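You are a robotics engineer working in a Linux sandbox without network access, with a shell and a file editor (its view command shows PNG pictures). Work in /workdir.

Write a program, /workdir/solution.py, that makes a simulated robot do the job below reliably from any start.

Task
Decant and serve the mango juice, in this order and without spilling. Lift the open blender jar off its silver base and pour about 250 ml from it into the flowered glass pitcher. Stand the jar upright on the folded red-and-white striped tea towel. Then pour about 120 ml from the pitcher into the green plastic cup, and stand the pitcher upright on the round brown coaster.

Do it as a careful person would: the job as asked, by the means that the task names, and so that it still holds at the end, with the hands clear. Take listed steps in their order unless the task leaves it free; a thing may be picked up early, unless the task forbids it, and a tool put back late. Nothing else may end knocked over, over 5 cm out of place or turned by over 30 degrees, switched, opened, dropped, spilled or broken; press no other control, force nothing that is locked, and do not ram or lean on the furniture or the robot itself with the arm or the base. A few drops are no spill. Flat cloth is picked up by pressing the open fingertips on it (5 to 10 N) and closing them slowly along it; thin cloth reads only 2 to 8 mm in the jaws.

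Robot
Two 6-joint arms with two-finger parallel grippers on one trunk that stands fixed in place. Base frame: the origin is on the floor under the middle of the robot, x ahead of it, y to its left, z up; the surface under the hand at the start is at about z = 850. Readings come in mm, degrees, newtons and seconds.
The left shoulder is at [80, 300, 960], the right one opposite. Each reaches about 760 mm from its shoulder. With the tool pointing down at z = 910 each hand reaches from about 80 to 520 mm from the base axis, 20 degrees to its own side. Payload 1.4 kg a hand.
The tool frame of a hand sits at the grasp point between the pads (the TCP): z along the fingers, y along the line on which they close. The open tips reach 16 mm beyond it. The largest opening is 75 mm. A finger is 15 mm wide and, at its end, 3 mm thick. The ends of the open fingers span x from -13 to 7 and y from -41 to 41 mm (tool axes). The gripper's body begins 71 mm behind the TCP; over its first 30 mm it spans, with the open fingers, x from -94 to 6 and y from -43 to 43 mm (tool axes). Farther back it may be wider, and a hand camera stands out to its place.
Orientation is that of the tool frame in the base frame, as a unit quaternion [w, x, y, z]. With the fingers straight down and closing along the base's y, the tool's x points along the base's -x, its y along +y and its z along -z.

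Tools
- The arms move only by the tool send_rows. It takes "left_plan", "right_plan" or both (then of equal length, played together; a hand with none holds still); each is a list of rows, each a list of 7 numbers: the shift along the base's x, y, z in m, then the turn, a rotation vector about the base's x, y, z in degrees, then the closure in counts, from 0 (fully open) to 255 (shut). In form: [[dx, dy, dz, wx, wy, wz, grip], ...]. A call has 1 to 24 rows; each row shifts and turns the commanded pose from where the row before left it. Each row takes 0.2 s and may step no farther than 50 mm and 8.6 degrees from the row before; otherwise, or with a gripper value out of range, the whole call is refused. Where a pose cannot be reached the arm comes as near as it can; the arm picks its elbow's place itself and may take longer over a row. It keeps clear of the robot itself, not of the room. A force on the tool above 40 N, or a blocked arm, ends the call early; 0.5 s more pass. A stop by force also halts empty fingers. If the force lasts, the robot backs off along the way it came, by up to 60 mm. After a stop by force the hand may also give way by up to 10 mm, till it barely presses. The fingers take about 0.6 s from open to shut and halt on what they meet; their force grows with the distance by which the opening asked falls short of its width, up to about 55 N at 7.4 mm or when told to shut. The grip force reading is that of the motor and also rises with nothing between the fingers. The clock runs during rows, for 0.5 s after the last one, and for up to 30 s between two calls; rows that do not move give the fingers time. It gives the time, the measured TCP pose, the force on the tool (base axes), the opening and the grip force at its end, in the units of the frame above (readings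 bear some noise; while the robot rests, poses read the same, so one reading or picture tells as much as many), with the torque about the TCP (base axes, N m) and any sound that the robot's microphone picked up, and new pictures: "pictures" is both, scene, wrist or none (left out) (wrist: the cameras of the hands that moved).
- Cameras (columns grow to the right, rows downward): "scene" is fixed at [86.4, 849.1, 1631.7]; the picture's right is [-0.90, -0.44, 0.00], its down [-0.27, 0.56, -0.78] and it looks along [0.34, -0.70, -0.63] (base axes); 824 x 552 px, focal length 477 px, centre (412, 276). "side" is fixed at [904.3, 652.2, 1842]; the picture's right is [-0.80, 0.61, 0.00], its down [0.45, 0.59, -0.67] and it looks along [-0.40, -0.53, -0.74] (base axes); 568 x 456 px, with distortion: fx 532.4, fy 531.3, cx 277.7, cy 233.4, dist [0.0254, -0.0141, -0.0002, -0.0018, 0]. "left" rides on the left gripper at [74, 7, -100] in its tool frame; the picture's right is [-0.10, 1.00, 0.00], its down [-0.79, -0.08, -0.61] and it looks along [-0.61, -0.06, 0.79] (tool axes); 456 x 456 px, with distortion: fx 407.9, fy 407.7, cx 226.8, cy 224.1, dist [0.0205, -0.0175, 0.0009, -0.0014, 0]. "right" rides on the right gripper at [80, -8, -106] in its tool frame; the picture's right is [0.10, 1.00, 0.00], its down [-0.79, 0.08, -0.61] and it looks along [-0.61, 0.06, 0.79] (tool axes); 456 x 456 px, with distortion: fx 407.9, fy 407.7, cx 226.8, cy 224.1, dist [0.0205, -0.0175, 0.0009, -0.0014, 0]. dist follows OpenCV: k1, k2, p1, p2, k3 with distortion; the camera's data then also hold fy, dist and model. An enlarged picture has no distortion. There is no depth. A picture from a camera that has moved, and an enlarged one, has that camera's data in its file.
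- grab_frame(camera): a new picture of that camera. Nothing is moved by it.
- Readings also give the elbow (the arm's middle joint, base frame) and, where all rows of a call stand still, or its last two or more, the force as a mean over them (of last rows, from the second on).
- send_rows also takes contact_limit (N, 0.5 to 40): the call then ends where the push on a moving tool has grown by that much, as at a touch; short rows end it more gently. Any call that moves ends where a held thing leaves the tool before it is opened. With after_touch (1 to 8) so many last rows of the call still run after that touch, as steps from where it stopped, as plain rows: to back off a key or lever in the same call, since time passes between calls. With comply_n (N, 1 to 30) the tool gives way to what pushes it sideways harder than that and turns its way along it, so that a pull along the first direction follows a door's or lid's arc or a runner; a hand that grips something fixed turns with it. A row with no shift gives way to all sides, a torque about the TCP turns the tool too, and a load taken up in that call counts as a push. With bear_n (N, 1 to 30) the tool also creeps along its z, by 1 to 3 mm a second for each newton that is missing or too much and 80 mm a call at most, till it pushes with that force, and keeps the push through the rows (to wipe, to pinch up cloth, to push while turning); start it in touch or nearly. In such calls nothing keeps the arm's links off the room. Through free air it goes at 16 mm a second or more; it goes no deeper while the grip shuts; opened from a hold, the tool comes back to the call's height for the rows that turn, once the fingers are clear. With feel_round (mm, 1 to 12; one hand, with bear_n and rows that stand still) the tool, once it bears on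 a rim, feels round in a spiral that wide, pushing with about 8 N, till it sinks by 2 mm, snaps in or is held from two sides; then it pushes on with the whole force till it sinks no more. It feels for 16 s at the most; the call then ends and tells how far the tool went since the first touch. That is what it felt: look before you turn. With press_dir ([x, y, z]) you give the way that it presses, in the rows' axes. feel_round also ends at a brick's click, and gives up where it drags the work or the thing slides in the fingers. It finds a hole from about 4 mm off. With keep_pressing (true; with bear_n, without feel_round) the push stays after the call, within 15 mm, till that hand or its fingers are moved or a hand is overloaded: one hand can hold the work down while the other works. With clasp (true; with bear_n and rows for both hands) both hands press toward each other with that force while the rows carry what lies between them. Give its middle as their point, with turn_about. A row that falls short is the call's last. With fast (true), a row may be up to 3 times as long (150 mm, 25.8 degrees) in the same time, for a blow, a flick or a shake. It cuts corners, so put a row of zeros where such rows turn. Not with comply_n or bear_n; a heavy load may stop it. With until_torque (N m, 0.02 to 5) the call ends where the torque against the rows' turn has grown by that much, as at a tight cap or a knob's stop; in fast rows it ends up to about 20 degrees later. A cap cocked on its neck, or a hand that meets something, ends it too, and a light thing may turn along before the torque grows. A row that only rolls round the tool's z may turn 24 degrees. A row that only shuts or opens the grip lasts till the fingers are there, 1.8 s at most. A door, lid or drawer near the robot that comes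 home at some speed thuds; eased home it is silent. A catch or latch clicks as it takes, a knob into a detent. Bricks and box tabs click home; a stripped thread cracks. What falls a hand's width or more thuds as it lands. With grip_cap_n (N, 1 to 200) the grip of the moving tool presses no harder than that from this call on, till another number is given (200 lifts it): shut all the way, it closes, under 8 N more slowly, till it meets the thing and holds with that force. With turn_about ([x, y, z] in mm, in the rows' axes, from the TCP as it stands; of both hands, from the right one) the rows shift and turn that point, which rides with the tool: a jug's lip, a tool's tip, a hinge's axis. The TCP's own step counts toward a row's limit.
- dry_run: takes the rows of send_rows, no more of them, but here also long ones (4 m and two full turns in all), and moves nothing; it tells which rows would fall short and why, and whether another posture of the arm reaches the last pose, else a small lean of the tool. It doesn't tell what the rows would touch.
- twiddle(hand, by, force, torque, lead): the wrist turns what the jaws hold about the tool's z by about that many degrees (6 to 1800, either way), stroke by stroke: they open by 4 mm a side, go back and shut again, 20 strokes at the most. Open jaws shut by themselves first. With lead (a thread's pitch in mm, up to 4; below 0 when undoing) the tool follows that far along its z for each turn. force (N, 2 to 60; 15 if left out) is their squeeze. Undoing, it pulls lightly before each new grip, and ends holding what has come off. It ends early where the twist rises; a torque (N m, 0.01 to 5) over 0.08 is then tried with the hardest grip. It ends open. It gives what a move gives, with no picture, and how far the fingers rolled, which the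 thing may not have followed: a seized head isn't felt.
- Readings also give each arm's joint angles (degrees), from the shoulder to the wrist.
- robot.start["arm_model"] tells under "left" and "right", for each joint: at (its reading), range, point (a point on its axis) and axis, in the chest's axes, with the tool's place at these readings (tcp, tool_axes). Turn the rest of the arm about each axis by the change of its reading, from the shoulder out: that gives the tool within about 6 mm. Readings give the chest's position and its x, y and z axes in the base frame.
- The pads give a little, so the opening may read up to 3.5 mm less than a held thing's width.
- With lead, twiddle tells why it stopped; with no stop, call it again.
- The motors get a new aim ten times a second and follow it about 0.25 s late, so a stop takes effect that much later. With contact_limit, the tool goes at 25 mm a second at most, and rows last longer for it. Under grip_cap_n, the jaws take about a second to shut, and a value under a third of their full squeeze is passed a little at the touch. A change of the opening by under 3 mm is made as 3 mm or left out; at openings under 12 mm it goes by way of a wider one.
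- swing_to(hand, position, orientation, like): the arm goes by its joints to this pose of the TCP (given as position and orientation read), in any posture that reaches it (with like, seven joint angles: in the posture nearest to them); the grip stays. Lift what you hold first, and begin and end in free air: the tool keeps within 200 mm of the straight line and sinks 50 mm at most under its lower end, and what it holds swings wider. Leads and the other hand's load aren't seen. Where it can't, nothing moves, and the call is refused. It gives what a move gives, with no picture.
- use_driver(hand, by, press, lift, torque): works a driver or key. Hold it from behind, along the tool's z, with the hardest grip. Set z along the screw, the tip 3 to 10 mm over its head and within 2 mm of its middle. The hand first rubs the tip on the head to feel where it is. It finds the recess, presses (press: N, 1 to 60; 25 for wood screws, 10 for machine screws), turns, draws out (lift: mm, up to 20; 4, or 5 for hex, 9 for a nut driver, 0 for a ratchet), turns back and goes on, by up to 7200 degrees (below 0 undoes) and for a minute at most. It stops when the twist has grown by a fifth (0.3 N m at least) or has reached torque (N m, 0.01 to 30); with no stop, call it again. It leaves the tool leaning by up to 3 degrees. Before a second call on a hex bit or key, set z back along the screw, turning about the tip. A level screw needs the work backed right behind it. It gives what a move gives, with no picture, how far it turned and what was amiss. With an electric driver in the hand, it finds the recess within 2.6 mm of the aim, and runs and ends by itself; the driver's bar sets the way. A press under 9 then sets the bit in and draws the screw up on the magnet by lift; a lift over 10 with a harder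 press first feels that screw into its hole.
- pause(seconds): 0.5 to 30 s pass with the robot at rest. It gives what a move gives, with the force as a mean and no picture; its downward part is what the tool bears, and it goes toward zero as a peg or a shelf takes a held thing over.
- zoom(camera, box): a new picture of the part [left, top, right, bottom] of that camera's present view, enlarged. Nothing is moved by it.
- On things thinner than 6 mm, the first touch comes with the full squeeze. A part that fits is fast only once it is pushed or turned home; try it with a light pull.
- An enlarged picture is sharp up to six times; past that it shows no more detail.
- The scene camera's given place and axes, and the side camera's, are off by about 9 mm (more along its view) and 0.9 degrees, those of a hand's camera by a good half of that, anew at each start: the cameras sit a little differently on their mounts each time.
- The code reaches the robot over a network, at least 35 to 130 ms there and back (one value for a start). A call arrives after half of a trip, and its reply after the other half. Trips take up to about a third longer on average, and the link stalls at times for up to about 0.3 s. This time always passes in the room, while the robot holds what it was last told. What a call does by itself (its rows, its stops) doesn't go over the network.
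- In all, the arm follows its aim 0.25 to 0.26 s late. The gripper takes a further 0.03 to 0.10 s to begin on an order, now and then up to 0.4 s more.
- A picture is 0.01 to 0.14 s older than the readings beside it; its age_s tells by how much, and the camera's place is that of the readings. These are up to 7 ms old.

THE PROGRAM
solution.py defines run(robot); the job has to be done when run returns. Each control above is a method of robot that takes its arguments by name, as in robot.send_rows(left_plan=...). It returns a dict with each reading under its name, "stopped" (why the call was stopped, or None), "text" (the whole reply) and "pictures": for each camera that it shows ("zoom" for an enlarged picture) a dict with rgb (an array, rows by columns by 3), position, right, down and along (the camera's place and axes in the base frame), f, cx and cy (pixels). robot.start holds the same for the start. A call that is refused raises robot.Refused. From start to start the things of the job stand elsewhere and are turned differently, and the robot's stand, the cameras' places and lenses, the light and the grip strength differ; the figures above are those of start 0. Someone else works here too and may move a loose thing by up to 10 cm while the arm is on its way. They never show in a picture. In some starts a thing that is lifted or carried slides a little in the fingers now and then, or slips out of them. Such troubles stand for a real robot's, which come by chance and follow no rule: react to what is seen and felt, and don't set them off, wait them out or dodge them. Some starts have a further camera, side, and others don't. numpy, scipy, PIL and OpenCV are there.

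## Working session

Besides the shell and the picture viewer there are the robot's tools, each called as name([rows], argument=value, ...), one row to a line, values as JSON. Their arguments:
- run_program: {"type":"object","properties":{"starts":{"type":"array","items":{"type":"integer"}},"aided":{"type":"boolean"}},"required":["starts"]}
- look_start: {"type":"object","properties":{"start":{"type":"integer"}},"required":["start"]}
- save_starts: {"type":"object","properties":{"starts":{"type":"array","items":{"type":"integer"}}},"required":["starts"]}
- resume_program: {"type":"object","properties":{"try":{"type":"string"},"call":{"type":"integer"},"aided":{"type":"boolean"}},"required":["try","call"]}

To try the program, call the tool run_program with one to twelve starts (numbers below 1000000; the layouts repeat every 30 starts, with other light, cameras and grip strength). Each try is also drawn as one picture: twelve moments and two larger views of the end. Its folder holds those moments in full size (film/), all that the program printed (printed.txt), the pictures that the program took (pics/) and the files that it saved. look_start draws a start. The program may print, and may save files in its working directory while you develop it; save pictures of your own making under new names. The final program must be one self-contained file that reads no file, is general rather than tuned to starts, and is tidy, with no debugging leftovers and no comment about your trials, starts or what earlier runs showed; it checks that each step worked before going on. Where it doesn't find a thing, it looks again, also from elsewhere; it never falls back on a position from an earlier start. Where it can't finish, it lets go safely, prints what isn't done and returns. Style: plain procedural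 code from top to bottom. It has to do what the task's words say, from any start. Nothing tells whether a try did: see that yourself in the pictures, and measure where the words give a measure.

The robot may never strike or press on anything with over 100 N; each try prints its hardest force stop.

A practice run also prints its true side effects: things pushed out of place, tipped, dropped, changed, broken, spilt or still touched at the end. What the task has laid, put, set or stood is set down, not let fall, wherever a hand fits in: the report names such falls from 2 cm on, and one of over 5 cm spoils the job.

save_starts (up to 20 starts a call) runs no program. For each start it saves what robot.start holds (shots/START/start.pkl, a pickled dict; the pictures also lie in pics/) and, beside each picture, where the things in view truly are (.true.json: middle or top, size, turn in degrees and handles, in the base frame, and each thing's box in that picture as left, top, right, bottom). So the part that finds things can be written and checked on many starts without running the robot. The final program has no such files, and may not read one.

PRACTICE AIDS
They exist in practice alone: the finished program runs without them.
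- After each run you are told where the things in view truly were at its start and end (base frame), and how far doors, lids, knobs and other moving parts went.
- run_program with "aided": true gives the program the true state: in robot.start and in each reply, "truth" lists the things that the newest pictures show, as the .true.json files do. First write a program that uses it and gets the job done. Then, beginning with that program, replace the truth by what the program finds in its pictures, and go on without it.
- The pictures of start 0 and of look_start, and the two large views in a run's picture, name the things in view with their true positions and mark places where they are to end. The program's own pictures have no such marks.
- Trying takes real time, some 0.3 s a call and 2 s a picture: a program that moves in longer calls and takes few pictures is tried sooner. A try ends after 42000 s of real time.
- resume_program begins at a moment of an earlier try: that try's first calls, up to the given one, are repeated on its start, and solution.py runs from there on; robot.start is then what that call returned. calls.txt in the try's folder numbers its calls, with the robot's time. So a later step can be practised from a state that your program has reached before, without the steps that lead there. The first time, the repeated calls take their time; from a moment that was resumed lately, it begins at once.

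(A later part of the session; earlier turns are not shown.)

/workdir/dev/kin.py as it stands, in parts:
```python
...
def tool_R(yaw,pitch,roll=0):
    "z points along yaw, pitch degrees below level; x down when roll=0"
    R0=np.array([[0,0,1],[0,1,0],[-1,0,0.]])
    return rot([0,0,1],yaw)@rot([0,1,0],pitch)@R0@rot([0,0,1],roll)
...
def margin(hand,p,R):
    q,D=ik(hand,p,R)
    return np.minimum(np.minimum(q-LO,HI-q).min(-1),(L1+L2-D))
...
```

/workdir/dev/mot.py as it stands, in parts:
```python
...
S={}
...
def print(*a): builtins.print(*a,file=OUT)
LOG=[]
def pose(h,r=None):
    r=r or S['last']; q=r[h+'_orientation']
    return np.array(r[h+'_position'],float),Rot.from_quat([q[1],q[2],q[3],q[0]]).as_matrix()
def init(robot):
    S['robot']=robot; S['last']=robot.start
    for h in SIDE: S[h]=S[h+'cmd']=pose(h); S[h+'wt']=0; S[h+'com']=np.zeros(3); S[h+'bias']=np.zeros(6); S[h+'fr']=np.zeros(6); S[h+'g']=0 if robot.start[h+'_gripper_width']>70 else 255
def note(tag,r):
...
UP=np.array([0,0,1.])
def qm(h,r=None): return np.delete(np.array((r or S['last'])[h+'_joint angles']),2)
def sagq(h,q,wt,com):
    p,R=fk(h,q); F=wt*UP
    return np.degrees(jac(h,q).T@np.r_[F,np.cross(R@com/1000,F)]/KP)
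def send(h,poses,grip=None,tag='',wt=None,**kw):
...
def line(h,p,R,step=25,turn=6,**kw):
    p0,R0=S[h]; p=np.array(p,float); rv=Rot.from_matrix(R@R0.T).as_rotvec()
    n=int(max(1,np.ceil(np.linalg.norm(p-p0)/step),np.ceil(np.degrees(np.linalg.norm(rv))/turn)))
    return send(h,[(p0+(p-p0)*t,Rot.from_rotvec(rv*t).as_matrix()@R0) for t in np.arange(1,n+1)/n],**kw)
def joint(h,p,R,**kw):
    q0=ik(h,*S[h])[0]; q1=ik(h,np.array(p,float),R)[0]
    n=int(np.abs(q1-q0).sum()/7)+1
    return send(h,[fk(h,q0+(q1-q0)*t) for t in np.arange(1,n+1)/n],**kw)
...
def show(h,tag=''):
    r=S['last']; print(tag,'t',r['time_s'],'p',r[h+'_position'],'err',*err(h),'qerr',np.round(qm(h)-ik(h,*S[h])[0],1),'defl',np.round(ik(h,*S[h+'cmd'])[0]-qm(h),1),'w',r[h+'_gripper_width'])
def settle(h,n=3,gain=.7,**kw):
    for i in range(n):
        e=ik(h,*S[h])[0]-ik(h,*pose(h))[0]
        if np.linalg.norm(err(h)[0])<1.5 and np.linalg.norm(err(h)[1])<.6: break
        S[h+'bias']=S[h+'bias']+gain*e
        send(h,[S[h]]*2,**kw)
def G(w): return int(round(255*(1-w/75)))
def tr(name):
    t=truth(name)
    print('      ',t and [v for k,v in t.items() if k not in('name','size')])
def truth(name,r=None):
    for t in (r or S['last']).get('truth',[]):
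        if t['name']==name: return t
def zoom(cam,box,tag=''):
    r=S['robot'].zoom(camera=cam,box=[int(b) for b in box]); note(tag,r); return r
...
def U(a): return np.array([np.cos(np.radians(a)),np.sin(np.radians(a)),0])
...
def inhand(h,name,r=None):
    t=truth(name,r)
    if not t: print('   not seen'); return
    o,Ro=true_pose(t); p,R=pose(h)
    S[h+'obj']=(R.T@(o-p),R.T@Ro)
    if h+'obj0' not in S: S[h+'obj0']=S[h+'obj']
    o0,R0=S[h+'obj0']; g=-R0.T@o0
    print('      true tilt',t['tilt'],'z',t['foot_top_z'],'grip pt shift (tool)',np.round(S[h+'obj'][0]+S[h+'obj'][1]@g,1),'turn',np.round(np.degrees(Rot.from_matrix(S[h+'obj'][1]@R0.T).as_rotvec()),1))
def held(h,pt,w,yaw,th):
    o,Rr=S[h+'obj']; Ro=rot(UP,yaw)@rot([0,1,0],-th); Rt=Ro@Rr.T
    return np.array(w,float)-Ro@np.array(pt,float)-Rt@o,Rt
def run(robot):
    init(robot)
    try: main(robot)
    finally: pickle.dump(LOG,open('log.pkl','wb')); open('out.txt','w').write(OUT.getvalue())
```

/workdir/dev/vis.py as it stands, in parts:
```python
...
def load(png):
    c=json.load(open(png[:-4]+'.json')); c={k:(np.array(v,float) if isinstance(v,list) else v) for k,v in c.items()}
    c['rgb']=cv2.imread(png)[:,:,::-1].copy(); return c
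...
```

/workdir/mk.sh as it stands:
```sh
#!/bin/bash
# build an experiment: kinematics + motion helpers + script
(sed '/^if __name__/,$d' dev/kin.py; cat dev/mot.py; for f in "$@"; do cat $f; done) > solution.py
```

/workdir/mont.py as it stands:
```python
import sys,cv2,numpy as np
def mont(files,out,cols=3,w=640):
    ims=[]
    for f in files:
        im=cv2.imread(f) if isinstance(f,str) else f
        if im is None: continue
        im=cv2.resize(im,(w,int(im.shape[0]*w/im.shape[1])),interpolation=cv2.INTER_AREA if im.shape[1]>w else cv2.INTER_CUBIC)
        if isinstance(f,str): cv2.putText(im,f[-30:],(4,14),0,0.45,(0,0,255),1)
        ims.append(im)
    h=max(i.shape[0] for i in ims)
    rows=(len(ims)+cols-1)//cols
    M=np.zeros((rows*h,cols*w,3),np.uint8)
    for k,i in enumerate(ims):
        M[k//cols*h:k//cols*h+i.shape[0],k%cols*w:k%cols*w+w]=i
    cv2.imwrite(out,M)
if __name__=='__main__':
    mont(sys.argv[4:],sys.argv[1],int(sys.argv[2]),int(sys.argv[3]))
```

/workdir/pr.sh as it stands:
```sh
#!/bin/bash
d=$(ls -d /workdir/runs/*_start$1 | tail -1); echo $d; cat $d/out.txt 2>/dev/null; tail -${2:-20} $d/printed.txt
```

```bash
cd /workdir; ./pr.sh 3
```

```text
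/workdir/runs/008_start3
48.11868756153619
in t 28.4 p [734.6, 290.6, 1132.7] err [-2.5 -0.1  2.7] [-0.1 -0.1  0.2] qerr [ 0.1 -0.7  0.7 -0.1  0.1 -0. ] defl [-0.2  1.1 -1.2  0.5 -0.4  0.3] w 43.9
      true tilt 0 z [1000.0, 1232.0] grip pt shift (tool) [0. 0. 0.] turn [0. 0. 0.]
lift t 32.4 p [736.5, 286.4, 1140.7] err [ 0.  -1.   5.2] [-0.9 -1.7 -0.2] qerr [ 0.1 -0.  -0.3 -1.1  0.1  0.8] defl [ -0.2  -4.2  -4.  -12.3  -1.    4.9] w 11.7
      true tilt 0 z [1003.0, 1237.0] grip pt shift (tool) [4.3 1.1 0.5] turn [0.7 0.8 1.6]
up t 36.0 p [737.9, 286.3, 1200.9] err [ 1.4 -1.1 -4.6] [-0.3  0.3 -0.1] qerr [ 0.1  0.2  0.   0.3 -0.   0.6] defl [ -0.2  -4.2  -4.2 -13.8  -0.9   5.1] w 11.7
      true tilt 2 z [1058.0, 1297.0] grip pt shift (tool) [ 5.3  2.  -0.9] turn [1.  0.8 1.5]
up t 38.4 p [683.2, 308.2, 1209.6] err [  3.2  -1.8 -10.4] [-0.2  1.   0.3] qerr [ 0.2  0.9 -0.1  0.3  0.7  0.4] defl [ -0.4  -6.1  -2.7 -15.5  -1.1   5.1] w 11.7
      true tilt 5 z [1057.0, 1307.0] grip pt shift (tool) [ 4.8 -0.7  0.8] turn [0.8 0.1 2. ]
up t 40.9 p [621.1, 340.1, 1223.7] err [ 1.1  0.1 -6.3] [-0.3  0.7  0.3] qerr [0.1 0.3 0.4 0.1 0.3 0.2] defl [ -0.2  -4.8  -3.1 -14.8  -0.2   5.3] w 11.7
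      true tilt 5 z [1073.0, 1322.0] grip pt shift (tool) [ 3.8 -1.1  1.4] turn [0.6 1.3 1.8]
th0 t 46.3 p [542.3, 311.0, 1169.2] err [-1.  -0.  -0.6] [-0.1 -0.2 -0.1] qerr [ 0.  -0.   0.4 -0.4 -0.   0.1] defl [ -0.5  -3.9  -3.5 -14.2   0.5   6. ] w 11.7
      true tilt 1 z [1034.0, 1269.0] grip pt shift (tool) [ 2.3 -4.   0.7] turn [0.3 2.4 1.9]
th25 t 50.7 p [544.6, 310.0, 1199.5] err [0.2 0.7 1. ] [-0.2 -0.4 -0. ] qerr [-0.1  0.2 -0.1 -0.3 -0.1  0.3] defl [  0.1  -4.2  -4.5 -12.5   0.5   2.1] w 11.7
      true tilt 25 z [1007.0, 1295.0] grip pt shift (tool) [2.  0.2 1.3] turn [ 0.7 -0.5  2. ]
th50 t 55.1 p [544.7, 270.1, 1218.2] err [ 0.9 -0.8 -0.4] [0.1 0.3 0.1] qerr [ 0.2  0.3 -0.4  0.4  0.3  0. ] defl [  0.1  -2.7  -4.  -13.6   0.1  -1.1] w 11.7
      true tilt 49 z [1005.0, 1292.0] grip pt shift (tool) [3.2 1.4 0.5] turn [0.2 0.9 1. ]
th65 t 58.6 p [545.3, 231.4, 1222.9] err [ 1.  -0.5  0.2] [ 0.1 -0.2  0. ] qerr [ 0.1  0.3 -0.1 -0.3  0.1 -0.2] defl [  0.   -2.9  -4.6 -12.1  -0.4  -3. ] w 11.7
      true tilt 65 z [1017.0, 1274.0] grip pt shift (tool) [ 4.6  1.2 -0.2] turn [-0.1  1.9  1. ]
th68 t 61.9 p [545.0, 219.6, 1222.3] err [ 0.4 -0.2  0.7] [ 0.2  0.  -0.1] qerr [ 0.   0.2 -0.2  0.2  0.  -0.3] defl [  0.2  -2.6  -4.2 -12.8  -0.1  -3.5] w 11.7
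      true tilt 68 z [1020.0, 1269.0] grip pt shift (tool) [ 6.  2. -0.] turn [-0.1  2.   1.1]
th68 t 62.8 p [544.3, 218.0, 1222.5] err [ 0.2 -0.3  1.1] [ 0.3 -0.   0.1] qerr [ 0.1  0.1 -0.3  0.1  0.1 -0.3] defl [  0.1  -2.7  -3.8 -13.   -0.2  -3.3] w 11.7
      true tilt 68 z [1020.0, 1269.0] grip pt shift (tool) [5.7 1.6 0.3] turn [0.1 0.3 1. ]
th70 t 63.9 p [543.8, 214.8, 1221.2] err [-0.3  0.2 -0.5] [0.1 0.3 0.1] qerr [ 0.   0.  -0.2  0.4  0.1  0. ] defl [  0.2  -2.5  -4.2 -12.5  -0.1  -4. ] w 11.7
      true tilt 70 z [1021.0, 1266.0] grip pt shift (tool) [ 6.   1.1 -0.1] turn [-0.3  1.8  0.9]
th71 t 68.0 p [544.4, 211.7, 1224.1] err [ 0.1 -0.6 -0.6] [ 0.2  0.2 -0.1] qerr [ 0.1  0.1 -0.2  0.3 -0.1 -0.1] defl [ -0.1  -3.3  -4.2 -12.5  -0.6  -4. ] w 11.7
th71 t 70.8 p [544.4, 211.7, 1224.4] err [ 0.1 -0.6 -0.3] [ 0.1  0.1 -0.1] qerr [ 0.1  0.1 -0.2  0.3 -0.1 -0.1] defl [ -0.1  -3.3  -4.2 -12.5  -0.6  -4. ] w 11.7
      72
th72 t 74.7 p [544.2, 210.9, 1227.1] err [-0.1  0.7 -0.1] [0.5 0.1 0.2] qerr [ 0.  -0.  -0.2  0.4  0.1 -0.4] defl [  0.2  -2.5  -4.3 -12.6  -0.2  -3.8] w 11.7
th72 t 77.5 p [544.2, 210.8, 1227.3] err [-0.1  0.6  0.1] [0.5 0.1 0.2] qerr [ 0.  -0.  -0.2  0.4  0.1 -0.4] defl [  0.2  -2.5  -4.3 -12.6  -0.2  -3.8] w 11.7
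      73
th73 t 81.7 p [543.9, 208.2, 1230.2] err [-0.4  0.3  0.6] [ 0.3  0.1 -0.1] qerr [ 0.  -0.1 -0.3  0.7 -0.1 -0.2] defl [  0.2  -2.4  -4.1 -12.7   0.1  -4.1] w 11.5
th73 t 84.5 p [543.9, 208.1, 1230.5] err [-0.4  0.2  0.9] [ 0.3  0.1 -0.1] qerr [ 0.  -0.1 -0.3  0.7 -0.1 -0.2] defl [  0.2  -2.4  -4.1 -12.7   0.1  -4.1] w 11.5
      74
th74 t 88.4 p [544.0, 206.6, 1232.8] err [-0.3  0.9  0.8] [ 0.4 -0.1  0.1] qerr [ 0.   0.1 -0.1  0.1  0.1 -0.3] defl [  0.2  -2.5  -4.3 -12.1  -0.2  -4.1] w 11.5
th74 t 91.2 p [544.5, 206.4, 1233.3] err [0.2 0.7 1.3] [ 0.4 -0.2  0.1] qerr [ 0.   0.1 -0.2  0.1  0.1 -0.3] defl [  0.2  -2.5  -4.2 -12.1  -0.2  -4.1] w 11.5
      75
th75 t 95.3 p [544.2, 204.2, 1238.3] err [-0.1  0.8  4. ] [ 0.2 -0.5 -0.1] qerr [-0.1 -0.  -0.5 -0.1 -0.1 -0.2] defl [  0.3  -2.4  -4.  -11.9   0.1  -4.3] w 11.5
th75 t 98.1 p [544.3, 203.9, 1238.6] err [0.  0.5 4.3] [ 0.1 -0.6  0. ] qerr [-0.1 -0.  -0.5  0.  -0.1 -0.2] defl [  0.3  -2.4  -4.  -12.    0.1  -4.3] w 11.5
      75
th76 t 102.2 p [543.5, 201.6, 1241.8] err [-0.8  0.6  5.2] [ 0.1 -0.9  0.1] qerr [ 0.1 -0.1 -0.2 -0.6  0.2 -0.4] defl [  0.1  -2.3  -4.2 -11.3  -0.2  -4.3] w 11.5
th76 t 104.9 p [543.7, 201.7, 1242.1] err [-0.6  0.7  5.5] [ 0.1 -0.9  0.1] qerr [ 0.1 -0.  -0.2 -0.6  0.2 -0.4] defl [  0.1  -2.4  -4.2 -11.3  -0.2  -4.3] w 11.5
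      76
th77 t 108.9 p [543.3, 199.1, 1248.2] err [-1.   0.5  9.3] [ 0.3 -1.6  0.2] qerr [ 0.2 -0.  -0.6 -0.9  0.4 -0.9] defl [  0.   -2.4  -3.8 -10.9  -0.4  -3.9] w 11.5
th77 t 111.7 p [543.5, 198.8, 1248.7] err [-0.8  0.2  9.8] [ 0.3 -1.7  0.2] qerr [ 0.2 -0.  -0.7 -0.9  0.4 -0.9] defl [  0.   -2.4  -3.7 -10.9  -0.4  -3.9] w 11.5
      78
th78 t 115.7 p [542.6, 197.0, 1254.3] err [-1.7  0.8 13.2] [-0.2 -2.1  0.2] qerr [ 0.1 -0.3 -0.8 -1.   0.2 -0.6] defl [  0.1  -2.2  -3.6 -10.7  -0.2  -4.3] w 11.5
th78 t 118.5 p [542.6, 196.9, 1254.5] err [-1.7  0.7 13.4] [-0.1 -2.1  0.1] qerr [ 0.1 -0.2 -0.8 -1.   0.2 -0.6] defl [  0.1  -2.3  -3.6 -10.7  -0.2  -4.3] w 11.5
      78
th79 t 122.7 p [542.3, 195.1, 1257.4] err [-2.   1.4 14.2] [-0.2 -2.2 -0.1] qerr [-0.  -0.3 -0.7 -1.3 -0.2 -0.6] defl [  0.2  -2.1  -3.7 -10.3   0.2  -4.4] w 11.5
th79 t 125.4 p [542.7, 194.9, 1257.7] err [-1.6  1.2 14.5] [-0.2 -2.2 -0.1] qerr [-0.  -0.3 -0.8 -1.3 -0.2 -0.7] defl [  0.2  -2.1  -3.6 -10.3   0.2  -4.3] w 11.5
      79
th80 t 129.4 p [541.9, 193.3, 1264.1] err [-2.4  2.1 18.7] [ 0.1 -3.2  0.2] qerr [-0.1 -0.3 -0.8 -1.9  0.2 -1.1] defl [ 0.3 -2.1 -3.5 -9.6 -0.2 -4. ] w 11.5
th80 t 132.2 p [542.1, 193.4, 1264.3] err [-2.2  2.2 18.9] [ 0.1 -3.2  0.2] qerr [-0.1 -0.3 -0.9 -1.9  0.2 -1.1] defl [ 0.3 -2.1 -3.4 -9.6 -0.2 -4. ] w 11.5
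      80
th81 t 136.5 p [541.6, 190.7, 1267.6] err [-2.7  2.  20.2] [-0.2 -3.6  0.3] qerr [ 0.  -0.5 -0.8 -2.2  0.2 -1. ] defl [ 0.2 -1.9 -3.6 -9.3 -0.2 -4.3] w 11.5
th81 t 139.2 p [541.4, 190.3, 1268.0] err [-2.9  1.6 20.6] [-0.2 -3.6  0.3] qerr [ 0.  -0.4 -0.9 -2.2  0.2 -1. ] defl [ 0.2 -2.  -3.5 -9.3 -0.2 -4.3] w 11.5
      81
th82 t 143.3 p [540.1, 187.8, 1272.0] err [-4.2  1.7 22.5] [-0.4 -3.8  0.1] qerr [ 0.1 -0.7 -0.8 -2.3  0.2 -1. ] defl [ 0.1 -1.8 -3.5 -9.1 -0.1 -4.3] w 11.5
th82 t 146.1 p [540.1, 187.7, 1272.2] err [-4.2  1.6 22.7] [-0.4 -3.8  0.1] qerr [ 0.1 -0.7 -0.9 -2.3  0.2 -1. ] defl [ 0.1 -1.8 -3.4 -9.1 -0.1 -4.3] w 11.5
      82
th83 t 150.1 p [539.4, 186.0, 1276.7] err [-4.9  2.5 25.2] [-0.5 -4.2  0.5] qerr [ 0.1 -0.7 -1.  -2.5  0.6 -1.2] defl [ 0.1 -1.7 -3.4 -8.8 -0.5 -4.3] w 11.5
th83 t 152.8 p [539.5, 185.9, 1276.8] err [-4.8  2.4 25.3] [-0.6 -4.2  0.4] qerr [ 0.2 -0.7 -1.1 -2.5  0.6 -1.2] defl [-0.  -1.7 -3.3 -8.8 -0.5 -4.3] w 11.5
      83
th65 t 155.2 p [540.8, 223.8, 1250.3] err [-3.5 -0.7 26. ] [-0.2 -4.9  0.1] qerr [ 0.4 -0.5 -0.8 -3.4  0.4 -1. ] defl [ -0.4  -3.3  -2.2 -10.6  -1.1  -1.7] w 11.5
      true tilt 65 z [1041.0, 1308.0] grip pt shift (tool) [2.7 0.6 0.2] turn [-0.1  0.6  0.8]
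th50 t 156.9 p [540.7, 268.2, 1246.0] err [-4.  -1.8 27. ] [-0.4 -4.7 -0. ] qerr [ 0.4 -0.6 -1.  -3.1  0.3 -0.2] defl [ -0.5  -3.2  -2.1 -11.3  -0.7  -0.6] w 11.5
      true tilt 50 z [1030.0, 1322.0] grip pt shift (tool) [2.6 0.4 0.5] turn [ 0.4 -0.4  0.9]
th25 t 159.4 p [541.1, 302.3, 1225.8] err [-3.4 -2.7 28.5] [-0.6 -5.1 -0.5] qerr [ 0.2 -0.8 -1.  -3.4 -0.2  0.7] defl [ -0.3  -2.5  -2.  -10.9   0.2   1.9] w 11.5
      true tilt 25 z [1030.0, 1323.0] grip pt shift (tool) [ 2.  -1.   0.5] turn [0.2 1.8 1.2]
th0 t 161.9 p [542.2, 318.6, 1144.4] err [-2.3 -2.2 26.1] [-0.7 -4.7 -0.6] qerr [ 0.1 -0.9 -0.7 -3.1 -0.3  1.1] defl [ -0.1  -1.5  -2.1 -10.9   1.8   4.3] w 11.5
      true tilt 4 z [996.0, 1235.0] grip pt shift (tool) [12.5 -3.7 -3. ] turn [0.7 2.7 1.1]
```

```bash
cd /workdir/runs/008_start3/pics; python3 - <<'E'
import sys,glob,cv2; sys.path.insert(0,'/workdir')
from mont import mont
R=sorted(glob.glob('*right.png'))[1:]; Z=sorted(glob.glob('*zoom.png'))
print(len(R),len(Z))
ims=[cv2.imread(f)[::-1,::-1].copy() for f in [R[i] for i in (1,6,10,11,16,17,25,26)]]
mont(ims+[cv2.imread(Z[i])[:,136:688].copy() for i in (2,5,8,12)],'/workdir/v/a.jpg',4,456)
E
```

```text
27 13
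```

View /workdir/v/a.jpg

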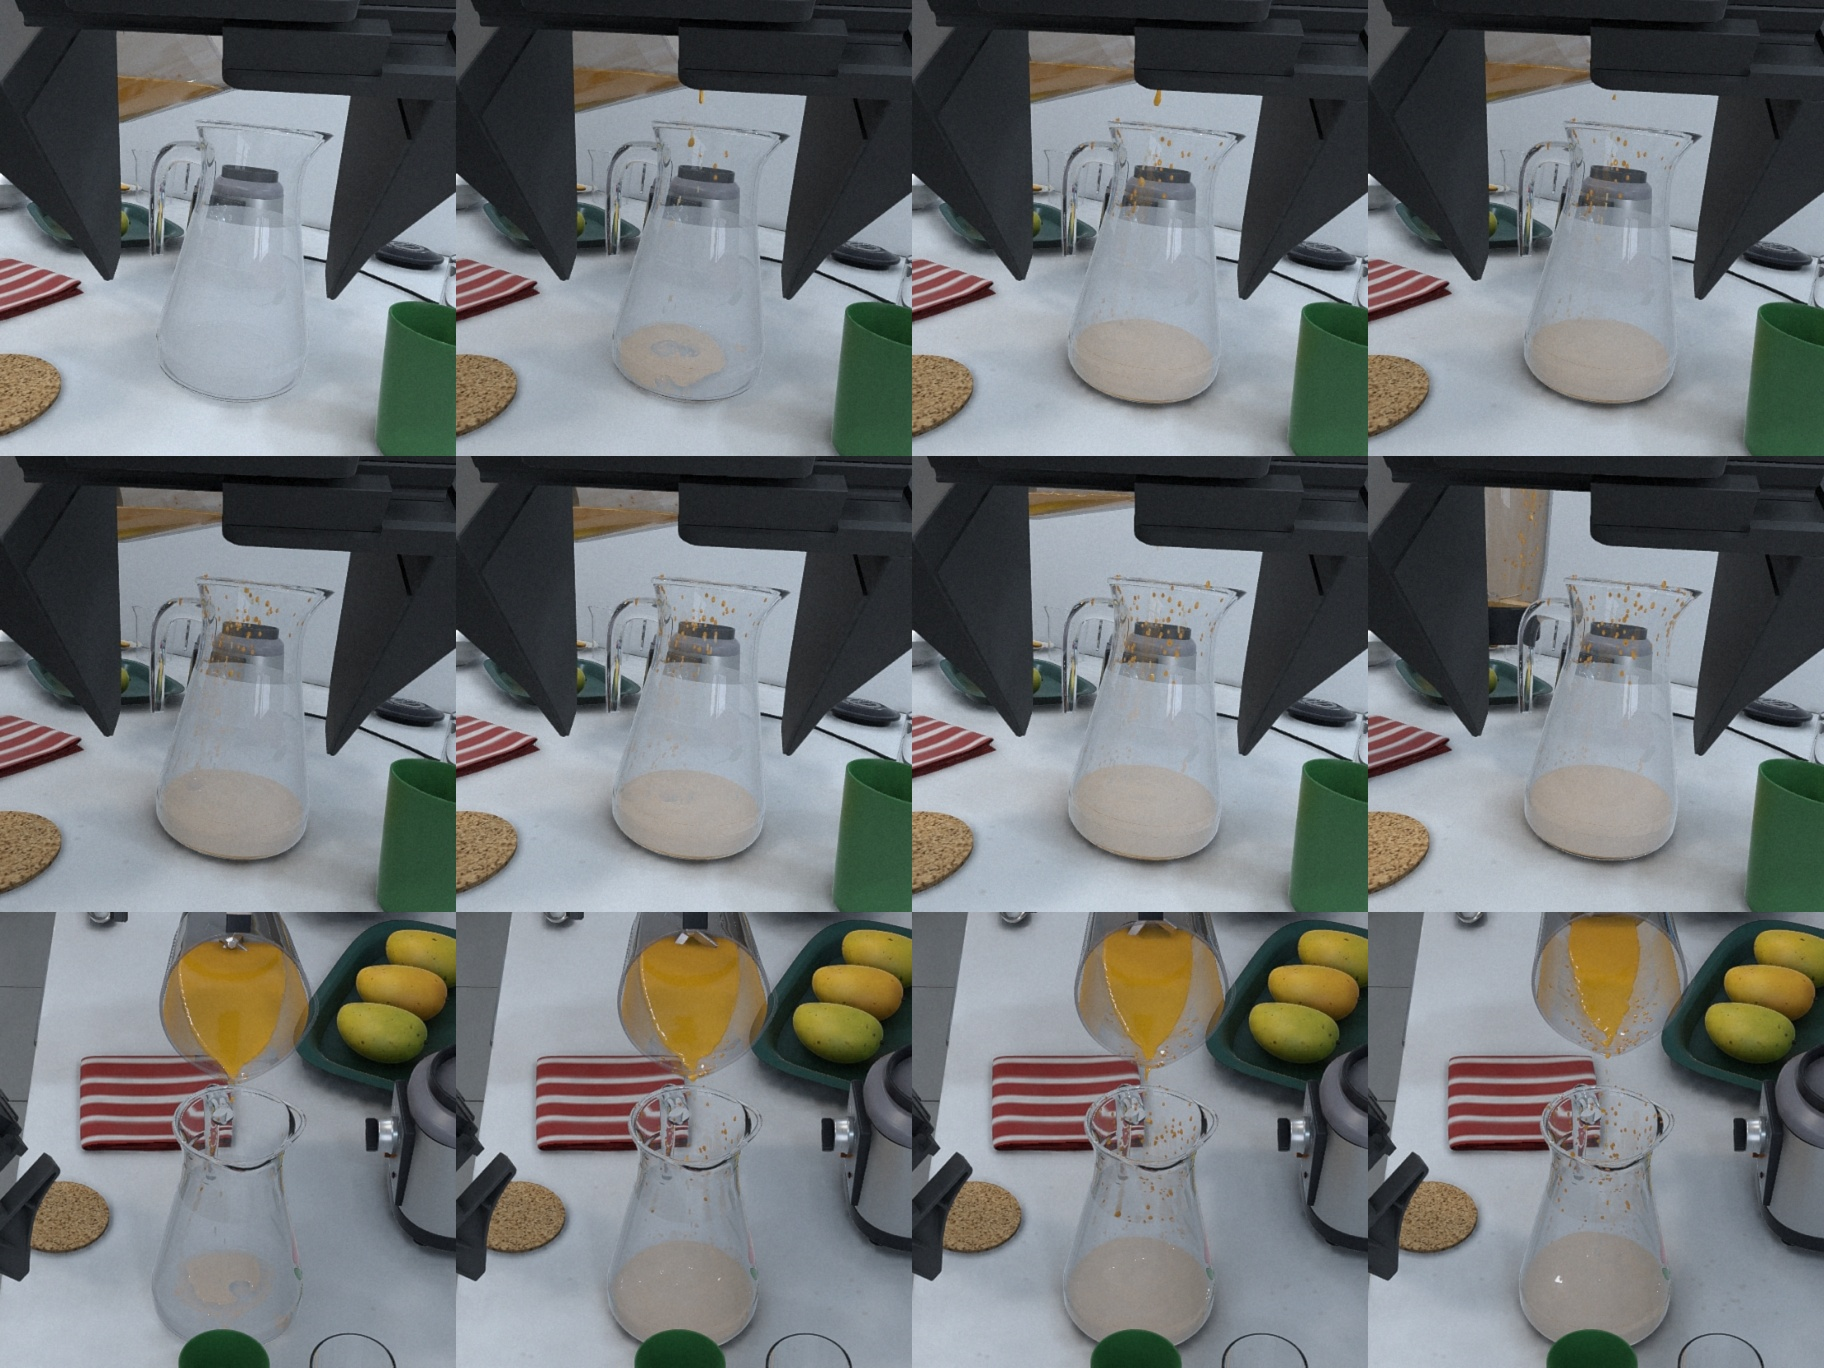

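```bash
cd /workdir; tail -3 runs/008_start3/calls.txt | cut -c1-200; python3 - <<'E'
m=open('/workdir/dev/mot.py').read()
m=m.replace("    init(robot)\n","    init(robot)\n    if 'STATE' in globals(): S.update(pickle.loads(STATE))\n").replace("finally: pickle.dump(LOG","finally: pickle.dump({k:v for k,v in S.items() if k not in('robot','last')},open('state.pkl','wb')); pickle.dump(LOG")
open('/workdir/dev/mot.py','w').write(m)
import pickle,numpy as np
L=pickle.load(open('/workdir/runs/008_start3/log.pkl','rb')); c=L[-1][2]
st={}
for h in('left','right'): st[h]=c[h+'des']; st[h+'cmd']=c[h]
st['leftwt']=9.5; st['leftcom']=np.array([58.,-97,-15]); st['leftg']=255
open('/workdir/dev/st.py','w').write('STATE='+repr(pickle.dumps(st))+'\n')
E
cat > dev/e6.py <<'E'
def main(robot):
    h='left'; up=UP; N='blender jar'; PN='flowered glass pitcher'
    c=np.array([542.1,55.8,850]); tw=np.array([469,348,867.]); cup=np.array([535,-108,950.]); co=np.array([378,166,856.])
    send(h,[S[h]]*4,wt=6.7,pictures='both'); inhand(h,N)
    line(h,*held(h,[0,0,0],tw+60*up,100,0),step=10,pictures='both'); settle(h,pictures='both'); show(h); inhand(h,N)
    for z in (20,10,0,-5,-10):
        line(h,*held(h,[0,0,0],tw+z*up,100,0),step=4,pictures='both'); show(h,z); tr(N)
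    S[h]=pose(h); S[h+'bias']*=0
    send(h,[S[h]]*8,wt=0,pictures='both'); show(h,'unloaded'); tr(N)
    send(h,[S[h]]*4,grip=G(40),pictures='both'); show(h,'open'); tr(N)
    line(h,S[h][0]-90*S[h][1][:,2],S[h][1],step=10,pictures='both'); tr(N)
    joint(h,[250,480,1200],tool_R(20,20))
    h='right'; y=101
    g=c+92*U(y)+160*up+6*U(y-90); R=tool_R(y-90,10); print(margin(h,g,R))
    line(h,g-100*R[:,2],R,grip=G(40),pictures='both'); settle(h); show(h,'pre')
    line(h,g-50*R[:,2],R,step=10,pictures='both'); show(h,'pre')
    line(h,g,R,step=10,pictures='both'); show(h,'in'); tr(PN)
    send(h,[S[h]]*5,grip=255,pictures='both'); show(h,'shut'); inhand(h,PN)
    S[h]=pose(h); S[h+'com']=R.T@(c+60*up+4*U(y)-g)
    for k in range(4,14):
        line(h,S[h][0]+1*up,S[h][1],wt=k,pictures='both'); show(h,f'lift{k}'); inhand(h,PN)
        if truth(PN)['foot_top_z'][0]>853: break
    line(h,S[h][0]+50*up,S[h][1],step=5,pictures='both'); show(h,f'up'); inhand(h,PN)
    print(sagq(h,qm(h),1,S[h+'com']))
    lip=[-58,0,216]
    for th,b,z in((0,90,180),(25,60,150),(50,35,90),(70,20,50),(80,15,40)):
        p,Rt=held(h,lip,cup+b*U(100)+z*up,100,th); print(margin(h,p,Rt))
        line(h,p,Rt,step=8,turn=2,pictures='both'); settle(h,pictures='both'); show(h,f'th{th}'); inhand(h,PN)
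E
./mk.sh dev/st.py dev/e6.py
```

```text
109 159.4 s send_rows
110 161.9 s send_rows
111 162.1 s grab_frame
```

resume_program(try="008_start3", call=111, aided=true)

```text
start 3: the program ran to its end; ended at 243 s after 47 calls; force stops 0; side effects: pitcher tipped; pitcher is still touched; picture: runs/009_start3/film.png
truly, at the start (base frame, mm): blender jar middle [777.0, 220.0, 1116.0], turned 123.0 degrees; flowered glass pitcher middle [539.0, 72.0, 958.0], turned 101.0 degrees; folded tea towel middle [469.0, 348.0, 858.0], turned 93.0 degrees; plastic cup middle [535.0, -108.0, 900.0], turned -18.0 degrees; coaster middle [378.0, 166.0, 853.0], turned -175.0 degrees; drinking glass middle [625.0, -250.0, 912.0], turned -70.0 degrees; drinking glass middle [640.0, -370.0, 912.0], turned -50.0 degrees; drinking glass middle [635.0, -130.0, 912.0], turned -90.0 degrees; drinking glass middle [650.0, -500.0, 912.0], turned -30.0 degrees; blender speed dial middle [695.0, 200.0, 936.0], turned to 0.0 degrees (shut 0.0, open 120.0); mango middle [718.0, 448.0, 883.0], turned -28.0 degrees; blender base middle [790.0, 200.0, 931.0], turned -90.0 degrees; mango middle [750.0, 527.0, 884.0], turned -20.0 degrees; left counter cupboard door middle [364.0, 143.0, 485.0], turned to 0.0 degrees (shut 0.0, open 108.0); green tray middle [781.0, 514.0, 864.0], turned -115.0 degrees; top counter drawer middle [563.0, 690.0, 735.0], slid to 0.0 (shut 0.0, open 475.0)
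truly, at the end (base frame, mm): blender jar middle [436.0, 371.0, 983.0], turned 97.0 degrees; flowered glass pitcher middle [512.0, 22.0, 1043.0], turned 98.0 degrees; folded tea towel middle [466.0, 345.0, 858.0], turned 93.0 degrees; plastic cup middle [535.0, -108.0, 900.0], turned -18.0 degrees; coaster middle [378.0, 166.0, 853.0], turned -175.0 degrees; drinking glass middle [635.0, -130.0, 912.0], turned -90.0 degrees; blender speed dial middle [695.0, 200.0, 936.0], turned to 0.0 degrees (shut 0.0, open 120.0); drinking glass middle [625.0, -250.0, 912.0], turned -70.0 degrees; drive coupling middle [790.0, 200.0, 993.0], turned to -0.0 degrees (shut 0.0, open 360.0); blender base middle [790.0, 200.0, 931.0], turned -90.0 degrees; blender rotor middle [440.0, 347.0, 907.0], turned to -1.3 degrees (shut 0.0, open 360.0); drinking glass middle [640.0, -370.0, 912.0], turned -50.0 degrees
truly, parts that move: blender speed dial turns from 0 (shut) to 120 (open) degrees: 0 at the start, 0 to 0 on the way, 0 at the end; left counter cupboard door turns from 0 (shut) to 108 (open) degrees: 0 at the start, 0 to 0 on the way, 0 at the end; top counter drawer slides from 0 (shut) to 475 (open) mm: 0 at the start, 0 to 0 on the way, 0 at the end; drive coupling turns from 0 (shut) to 360 (open) degrees: -0 at the start, -0 to -0 on the way, -0 at the end; blender rotor turns from 0 (shut) to 360 (open) degrees: -1.3 at the start, -1.3 to -1.3 on the way, -1.3 at the end
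```

```bash
cd /workdir; ./pr.sh 3 | sed 's/qerr.*defl/defl/'
```

```text
/workdir/runs/009_start3
      true tilt 0 z [978.0, 1211.0] grip pt shift (tool) [ 0. -0. -0.] turn [0. 0. 0.]
 t 170.9 p [454.0, 452.0, 1068.5] err [-0.2  0.5 -3.6] [-0.2  0.2 -0.1] defl [ 0.2 -2.8 -2.7 -7.9  1.6  3.9] w 11.5
      true tilt 1 z [922.0, 1157.0] grip pt shift (tool) [0.1 2.2 0.3] turn [-0.1  0.7 -0.4]
20 t 173.7 p [455.5, 449.9, 1045.8] err [ 1.3  0.7 13.4] [ 0.3 -0.3 -0. ] defl [  0.2   0.5  -0.9 -12.3   2.    3.5] w 11.5
       [[467.0, 374.0, 1016.0], 100.0, 1, [899.0, 1134.0], [[452.0, 454.0, 1051.0]]]
10 t 175.0 p [455.6, 450.4, 1043.2] err [ 1.4  1.2 20.8] [ 0.4 -0.2  0.1] defl [  0.2   2.9  -0.2 -15.5   2.    3.6] w 11.5
       [[467.0, 375.0, 1014.0], 100.0, 1, [896.0, 1131.0], [[452.0, 454.0, 1048.0]]]
0 t 176.2 p [454.8, 449.8, 1037.9] err [ 0.6  0.6 25.5] [0.3 0.4 0.2] defl [  0.2   5.5   0.  -18.7   2.    3.9] w 11.5
       [[466.0, 375.0, 1008.0], 100.0, 0, [891.0, 1125.0], [[451.0, 454.0, 1043.0]]]
-5 t 177.3 p [454.8, 450.5, 1036.3] err [ 0.6  1.3 28.9] [0.4 0.6 0.3] defl [  0.3   6.9   0.3 -20.6   2.    4.1] w 11.5
       [[466.0, 375.0, 1006.0], 100.0, 1, [889.0, 1124.0], [[451.0, 454.0, 1041.0]]]
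-10 t 178.2 p [454.8, 450.5, 1036.3] err [ 0.6  1.3 33.9] [0.4 0.6 0.3] defl [  0.3   8.5   0.5 -22.5   2.    4.1] w 11.5
       [[466.0, 375.0, 1006.0], 100.0, 1, [889.0, 1124.0], [[451.0, 454.0, 1041.0]]]
unloaded t 180.5 p [449.7, 449.8, 1018.6] err [ -5.1  -0.7 -17.7] [-2.   9.2  0.5] defl [ -0.    7.    1.9 -18.4   0.1   2.5] w 11.5
       [[456.0, 374.0, 989.0], 101.0, 9, [864.0, 1114.0], [[446.0, 454.0, 1023.0]]]
open t 182.2 p [451.7, 451.9, 1039.3] err [-3.1  1.4  3. ] [-1.5  5.8  0.9] defl [  0.1   8.2   2.9 -17.2  -0.4   1.4] w 39.6
       [[436.0, 371.0, 983.0], 98.0, 0, [867.0, 1099.0], [[425.0, 451.0, 1017.0]]]
       [[436.0, 371.0, 983.0], 97.0, 0, [867.0, 1099.0], [[426.0, 451.0, 1017.0]]]
46.98830976141747
pre t 197.5 p [433.9, 127.6, 1027.2] err [ 0.1 -0.9 -0.2] [ 0.3 -0.2  0.1] defl [ 0.3  0.6 -1.   0.4  0.6 -0.1] w 40.0
pre t 199.2 p [480.1, 137.7, 1021.5] err [-2.  -0.2  2.8] [ 0.5 -0.3  0. ] defl [-0.3  0.9 -0.9  0.6 -0.4 -0.5] w 40.0
in t 201.0 p [524.3, 150.4, 1009.7] err [-6.1  3.1 -0.3] [0.1 0.1 0.6] defl [-0.7  0.9 -1.3  0.5 -0.3 -0.6] w 40.0
       [[542.0, 77.0, 958.0], 96.0, 0, [850.0, 1066.0], [[534.0, 150.0, 990.0]]]
shut t 202.9 p [527.0, 150.2, 1008.4] err [-3.4  2.9 -1.6] [1.5 0.6 0.2] defl [-0.3  0.7 -1.   0.3  0.1 -2.1] w 19.3
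      true tilt 2 z [848.0, 1071.0] grip pt shift (tool) [ 0. -0. -0.] turn [0. 0. 0.]
lift4 t 203.8 p [526.9, 150.1, 1010.3] err [-0.1 -0.1  0.9] [ 0.2 -0.1 -0.1] defl [-0.1 -1.1 -1.7 -2.2  0.5 -2.3] w 19.3
      true tilt 2 z [848.0, 1070.0] grip pt shift (tool) [1.9 0.  0.4] turn [-0.1  0.2 -0.2]
lift5 t 204.8 p [526.9, 150.0, 1011.0] err [-0.1 -0.2  0.6] [ 0.2 -0.1 -0. ] defl [-0.1 -1.8 -2.  -2.9  0.8 -2.7] w 19.3
      true tilt 2 z [848.0, 1071.0] grip pt shift (tool) [2.5 0.1 0.6] turn [ 0.   0.2 -0.1]
lift6 t 205.7 p [526.8, 150.0, 1011.7] err [-0.2 -0.2  0.3] [0.1 0.  0.1] defl [-0.1 -2.5 -2.3 -3.9  1.1 -3.3] w 19.3
      true tilt 2 z [848.0, 1071.0] grip pt shift (tool) [3.2 0.1 0.8] turn [ 0.1  0.  -0.1]
lift7 t 206.7 p [527.3, 149.8, 1012.4] err [ 0.3 -0.4  0. ] [0.1 0.  0.1] defl [-0.1 -3.1 -2.6 -4.6  1.4 -3.8] w 19.3
      true tilt 2 z [848.0, 1071.0] grip pt shift (tool) [4.  0.3 0.5] turn [ 0.1  0.  -0.1]
lift8 t 207.7 p [527.0, 149.6, 1012.6] err [ 0.  -0.6 -0.8] [-0.3  0.4  0.2] defl [-0.1 -3.9 -2.5 -6.2  1.7 -4.1] w 19.3
      true tilt 2 z [847.0, 1072.0] grip pt shift (tool) [3.7 0.  0. ] turn [ 0.5 -0.4  0. ]
lift9 t 208.6 p [525.9, 150.6, 1014.2] err [-1.1  0.4 -0.2] [-0.5  0.4  0.4] defl [-0.2 -4.2 -2.7 -7.1  2.  -4.6] w 19.3
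      true tilt 3 z [847.0, 1073.0] grip pt shift (tool) [ 4.4 -1.5  2.1] turn [0.4 0.9 0.5]
lift10 t 209.5 p [526.8, 150.3, 1015.2] err [-0.2  0.1 -0.2] [-0.4  0.4  0.3] defl [-0.1 -4.7 -3.  -7.5  2.2 -5. ] w 19.4
      true tilt 3 z [848.0, 1074.0] grip pt shift (tool) [ 4.1 -0.2  1. ] turn [0.5 1.4 0.8]
lift11 t 210.4 p [527.4, 151.1, 1019.2] err [0.4 0.9 2.8] [-0.1 -0.1  0.3] defl [-0.1 -5.2 -3.  -7.9  2.4 -5.3] w 19.4
      true tilt 3 z [851.0, 1076.0] grip pt shift (tool) [5.3 0.  1.1] turn [0.4 1.6 0.5]
lift12 t 211.4 p [528.6, 151.2, 1026.1] err [1.6 1.  8.7] [ 0.1 -1.   0.4] defl [-0.1 -5.5 -3.1 -7.8  2.5 -5. ] w 19.4
      true tilt 2 z [859.0, 1081.0] grip pt shift (tool) [ 4.5 -0.   0.9] turn [1.4 1.9 2.1]
up t 214.5 p [529.2, 150.3, 1079.7] err [ 2.2  0.1 12.3] [ 0.8 -1.6  0.3] defl [ 0.  -5.2 -3.6 -6.6  2.5 -5. ] w 19.4
      true tilt 2 z [910.0, 1134.0] grip pt shift (tool) [4.8 1.8 0.5] turn [1.3 2.3 2.6]
[ 1.17415670e-14 -4.03929636e-01 -2.76911123e-01 -7.70248819e-01
  1.83607632e-01 -4.68398386e-01]
49.99978809619199
th0 t 219.9 p [485.3, 120.5, 1083.2] err [-0.6 -0.4  5.1] [ 0.6 -0.6 -0. ] defl [ 0.1 -3.6 -2.9 -7.5  1.  -4.3] w 19.4
      true tilt 1 z [918.0, 1138.0] grip pt shift (tool) [ 2.5 -0.6  1.5] turn [2.2 3.4 3.2]
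56.45854750709701
th25 t 226.6 p [487.8, 103.3, 1113.5] err [0.3 0.9 0.7] [ 0.6 -0.   0.2] defl [  0.1  -5.   -2.9 -11.4   1.1  -2.3] w 19.1
      true tilt 24 z [898.0, 1165.0] grip pt shift (tool) [ 4.5 -5.3 -0.2] turn [1.8 4.4 1.9]
55.32823877421336
th50 t 233.2 p [496.1, 60.0, 1126.7] err [-0.3  0.1  4.5] [ 0.7 -0.5  0.1] defl [  0.1  -4.8  -2.8 -12.6   0.2   0.8] w 16.6
      true tilt 44 z [893.0, 1168.0] grip pt shift (tool) [ -1.5 -13.3  -0.1] turn [-1.7  8.8 -4.7]
41.39674876382898
th70 t 239.9 p [503.4, 15.0, 1131.5] err [-0.3 -1.   1.2] [ 0.3 -0.1 -0.3] defl [ -0.1  -4.6  -3.2 -15.4  -0.4   4.2] w 16.6
      true tilt 70 z [913.0, 1149.0] grip pt shift (tool) [ -5.2 -17.3  -0.4] turn [-1.   8.  -5.2]
31.064072551182463
th80 t 242.9 p [508.5, -8.8, 1140.2] err [ 0.5  0.5 -0.7] [-0.2 -0.   0.2] defl [  0.1  -5.   -2.9 -16.    0.1   6.2] w 16.6
      true tilt 80 z [939.0, 1147.0] grip pt shift (tool) [ -7.8 -18.2  -0.2] turn [-0.6  8.4 -4.9]
```

```bash
cd /workdir/runs/009_start3/pics; python3 - <<'E'
import sys,glob,cv2; sys.path.insert(0,'/workdir')
from mont import mont
R=sorted(glob.glob('*right.png'))[1:]; Z=sorted(glob.glob('*scene.png'))
print(R)
mont([R[i] for i in (0,1,2,3,-12,-9,-7,-5,-3,-1)],'/workdir/v/a.jpg',5,380)
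E
```

```text
['152_right.png', '153_right.png', '154_right.png', '155_right.png', '156_right.png', '157_right.png', '158_right.png', '159_right.png', '160_right.png', '161_right.png', '162_right.png', '163_right.png', '164_right.png', '165_right.png', '166_right.png', '167_right.png', '168_right.png', '169_right.png', '170_right.png', '171_right.png', '172_right.png', '173_right.png', '174_right.png', '175_right.png', '176_right.png', '177_right.png', '178_right.png', '179_right.png', '180_right.png', '181_right.png', '182_right.png', '183_right.png']
```

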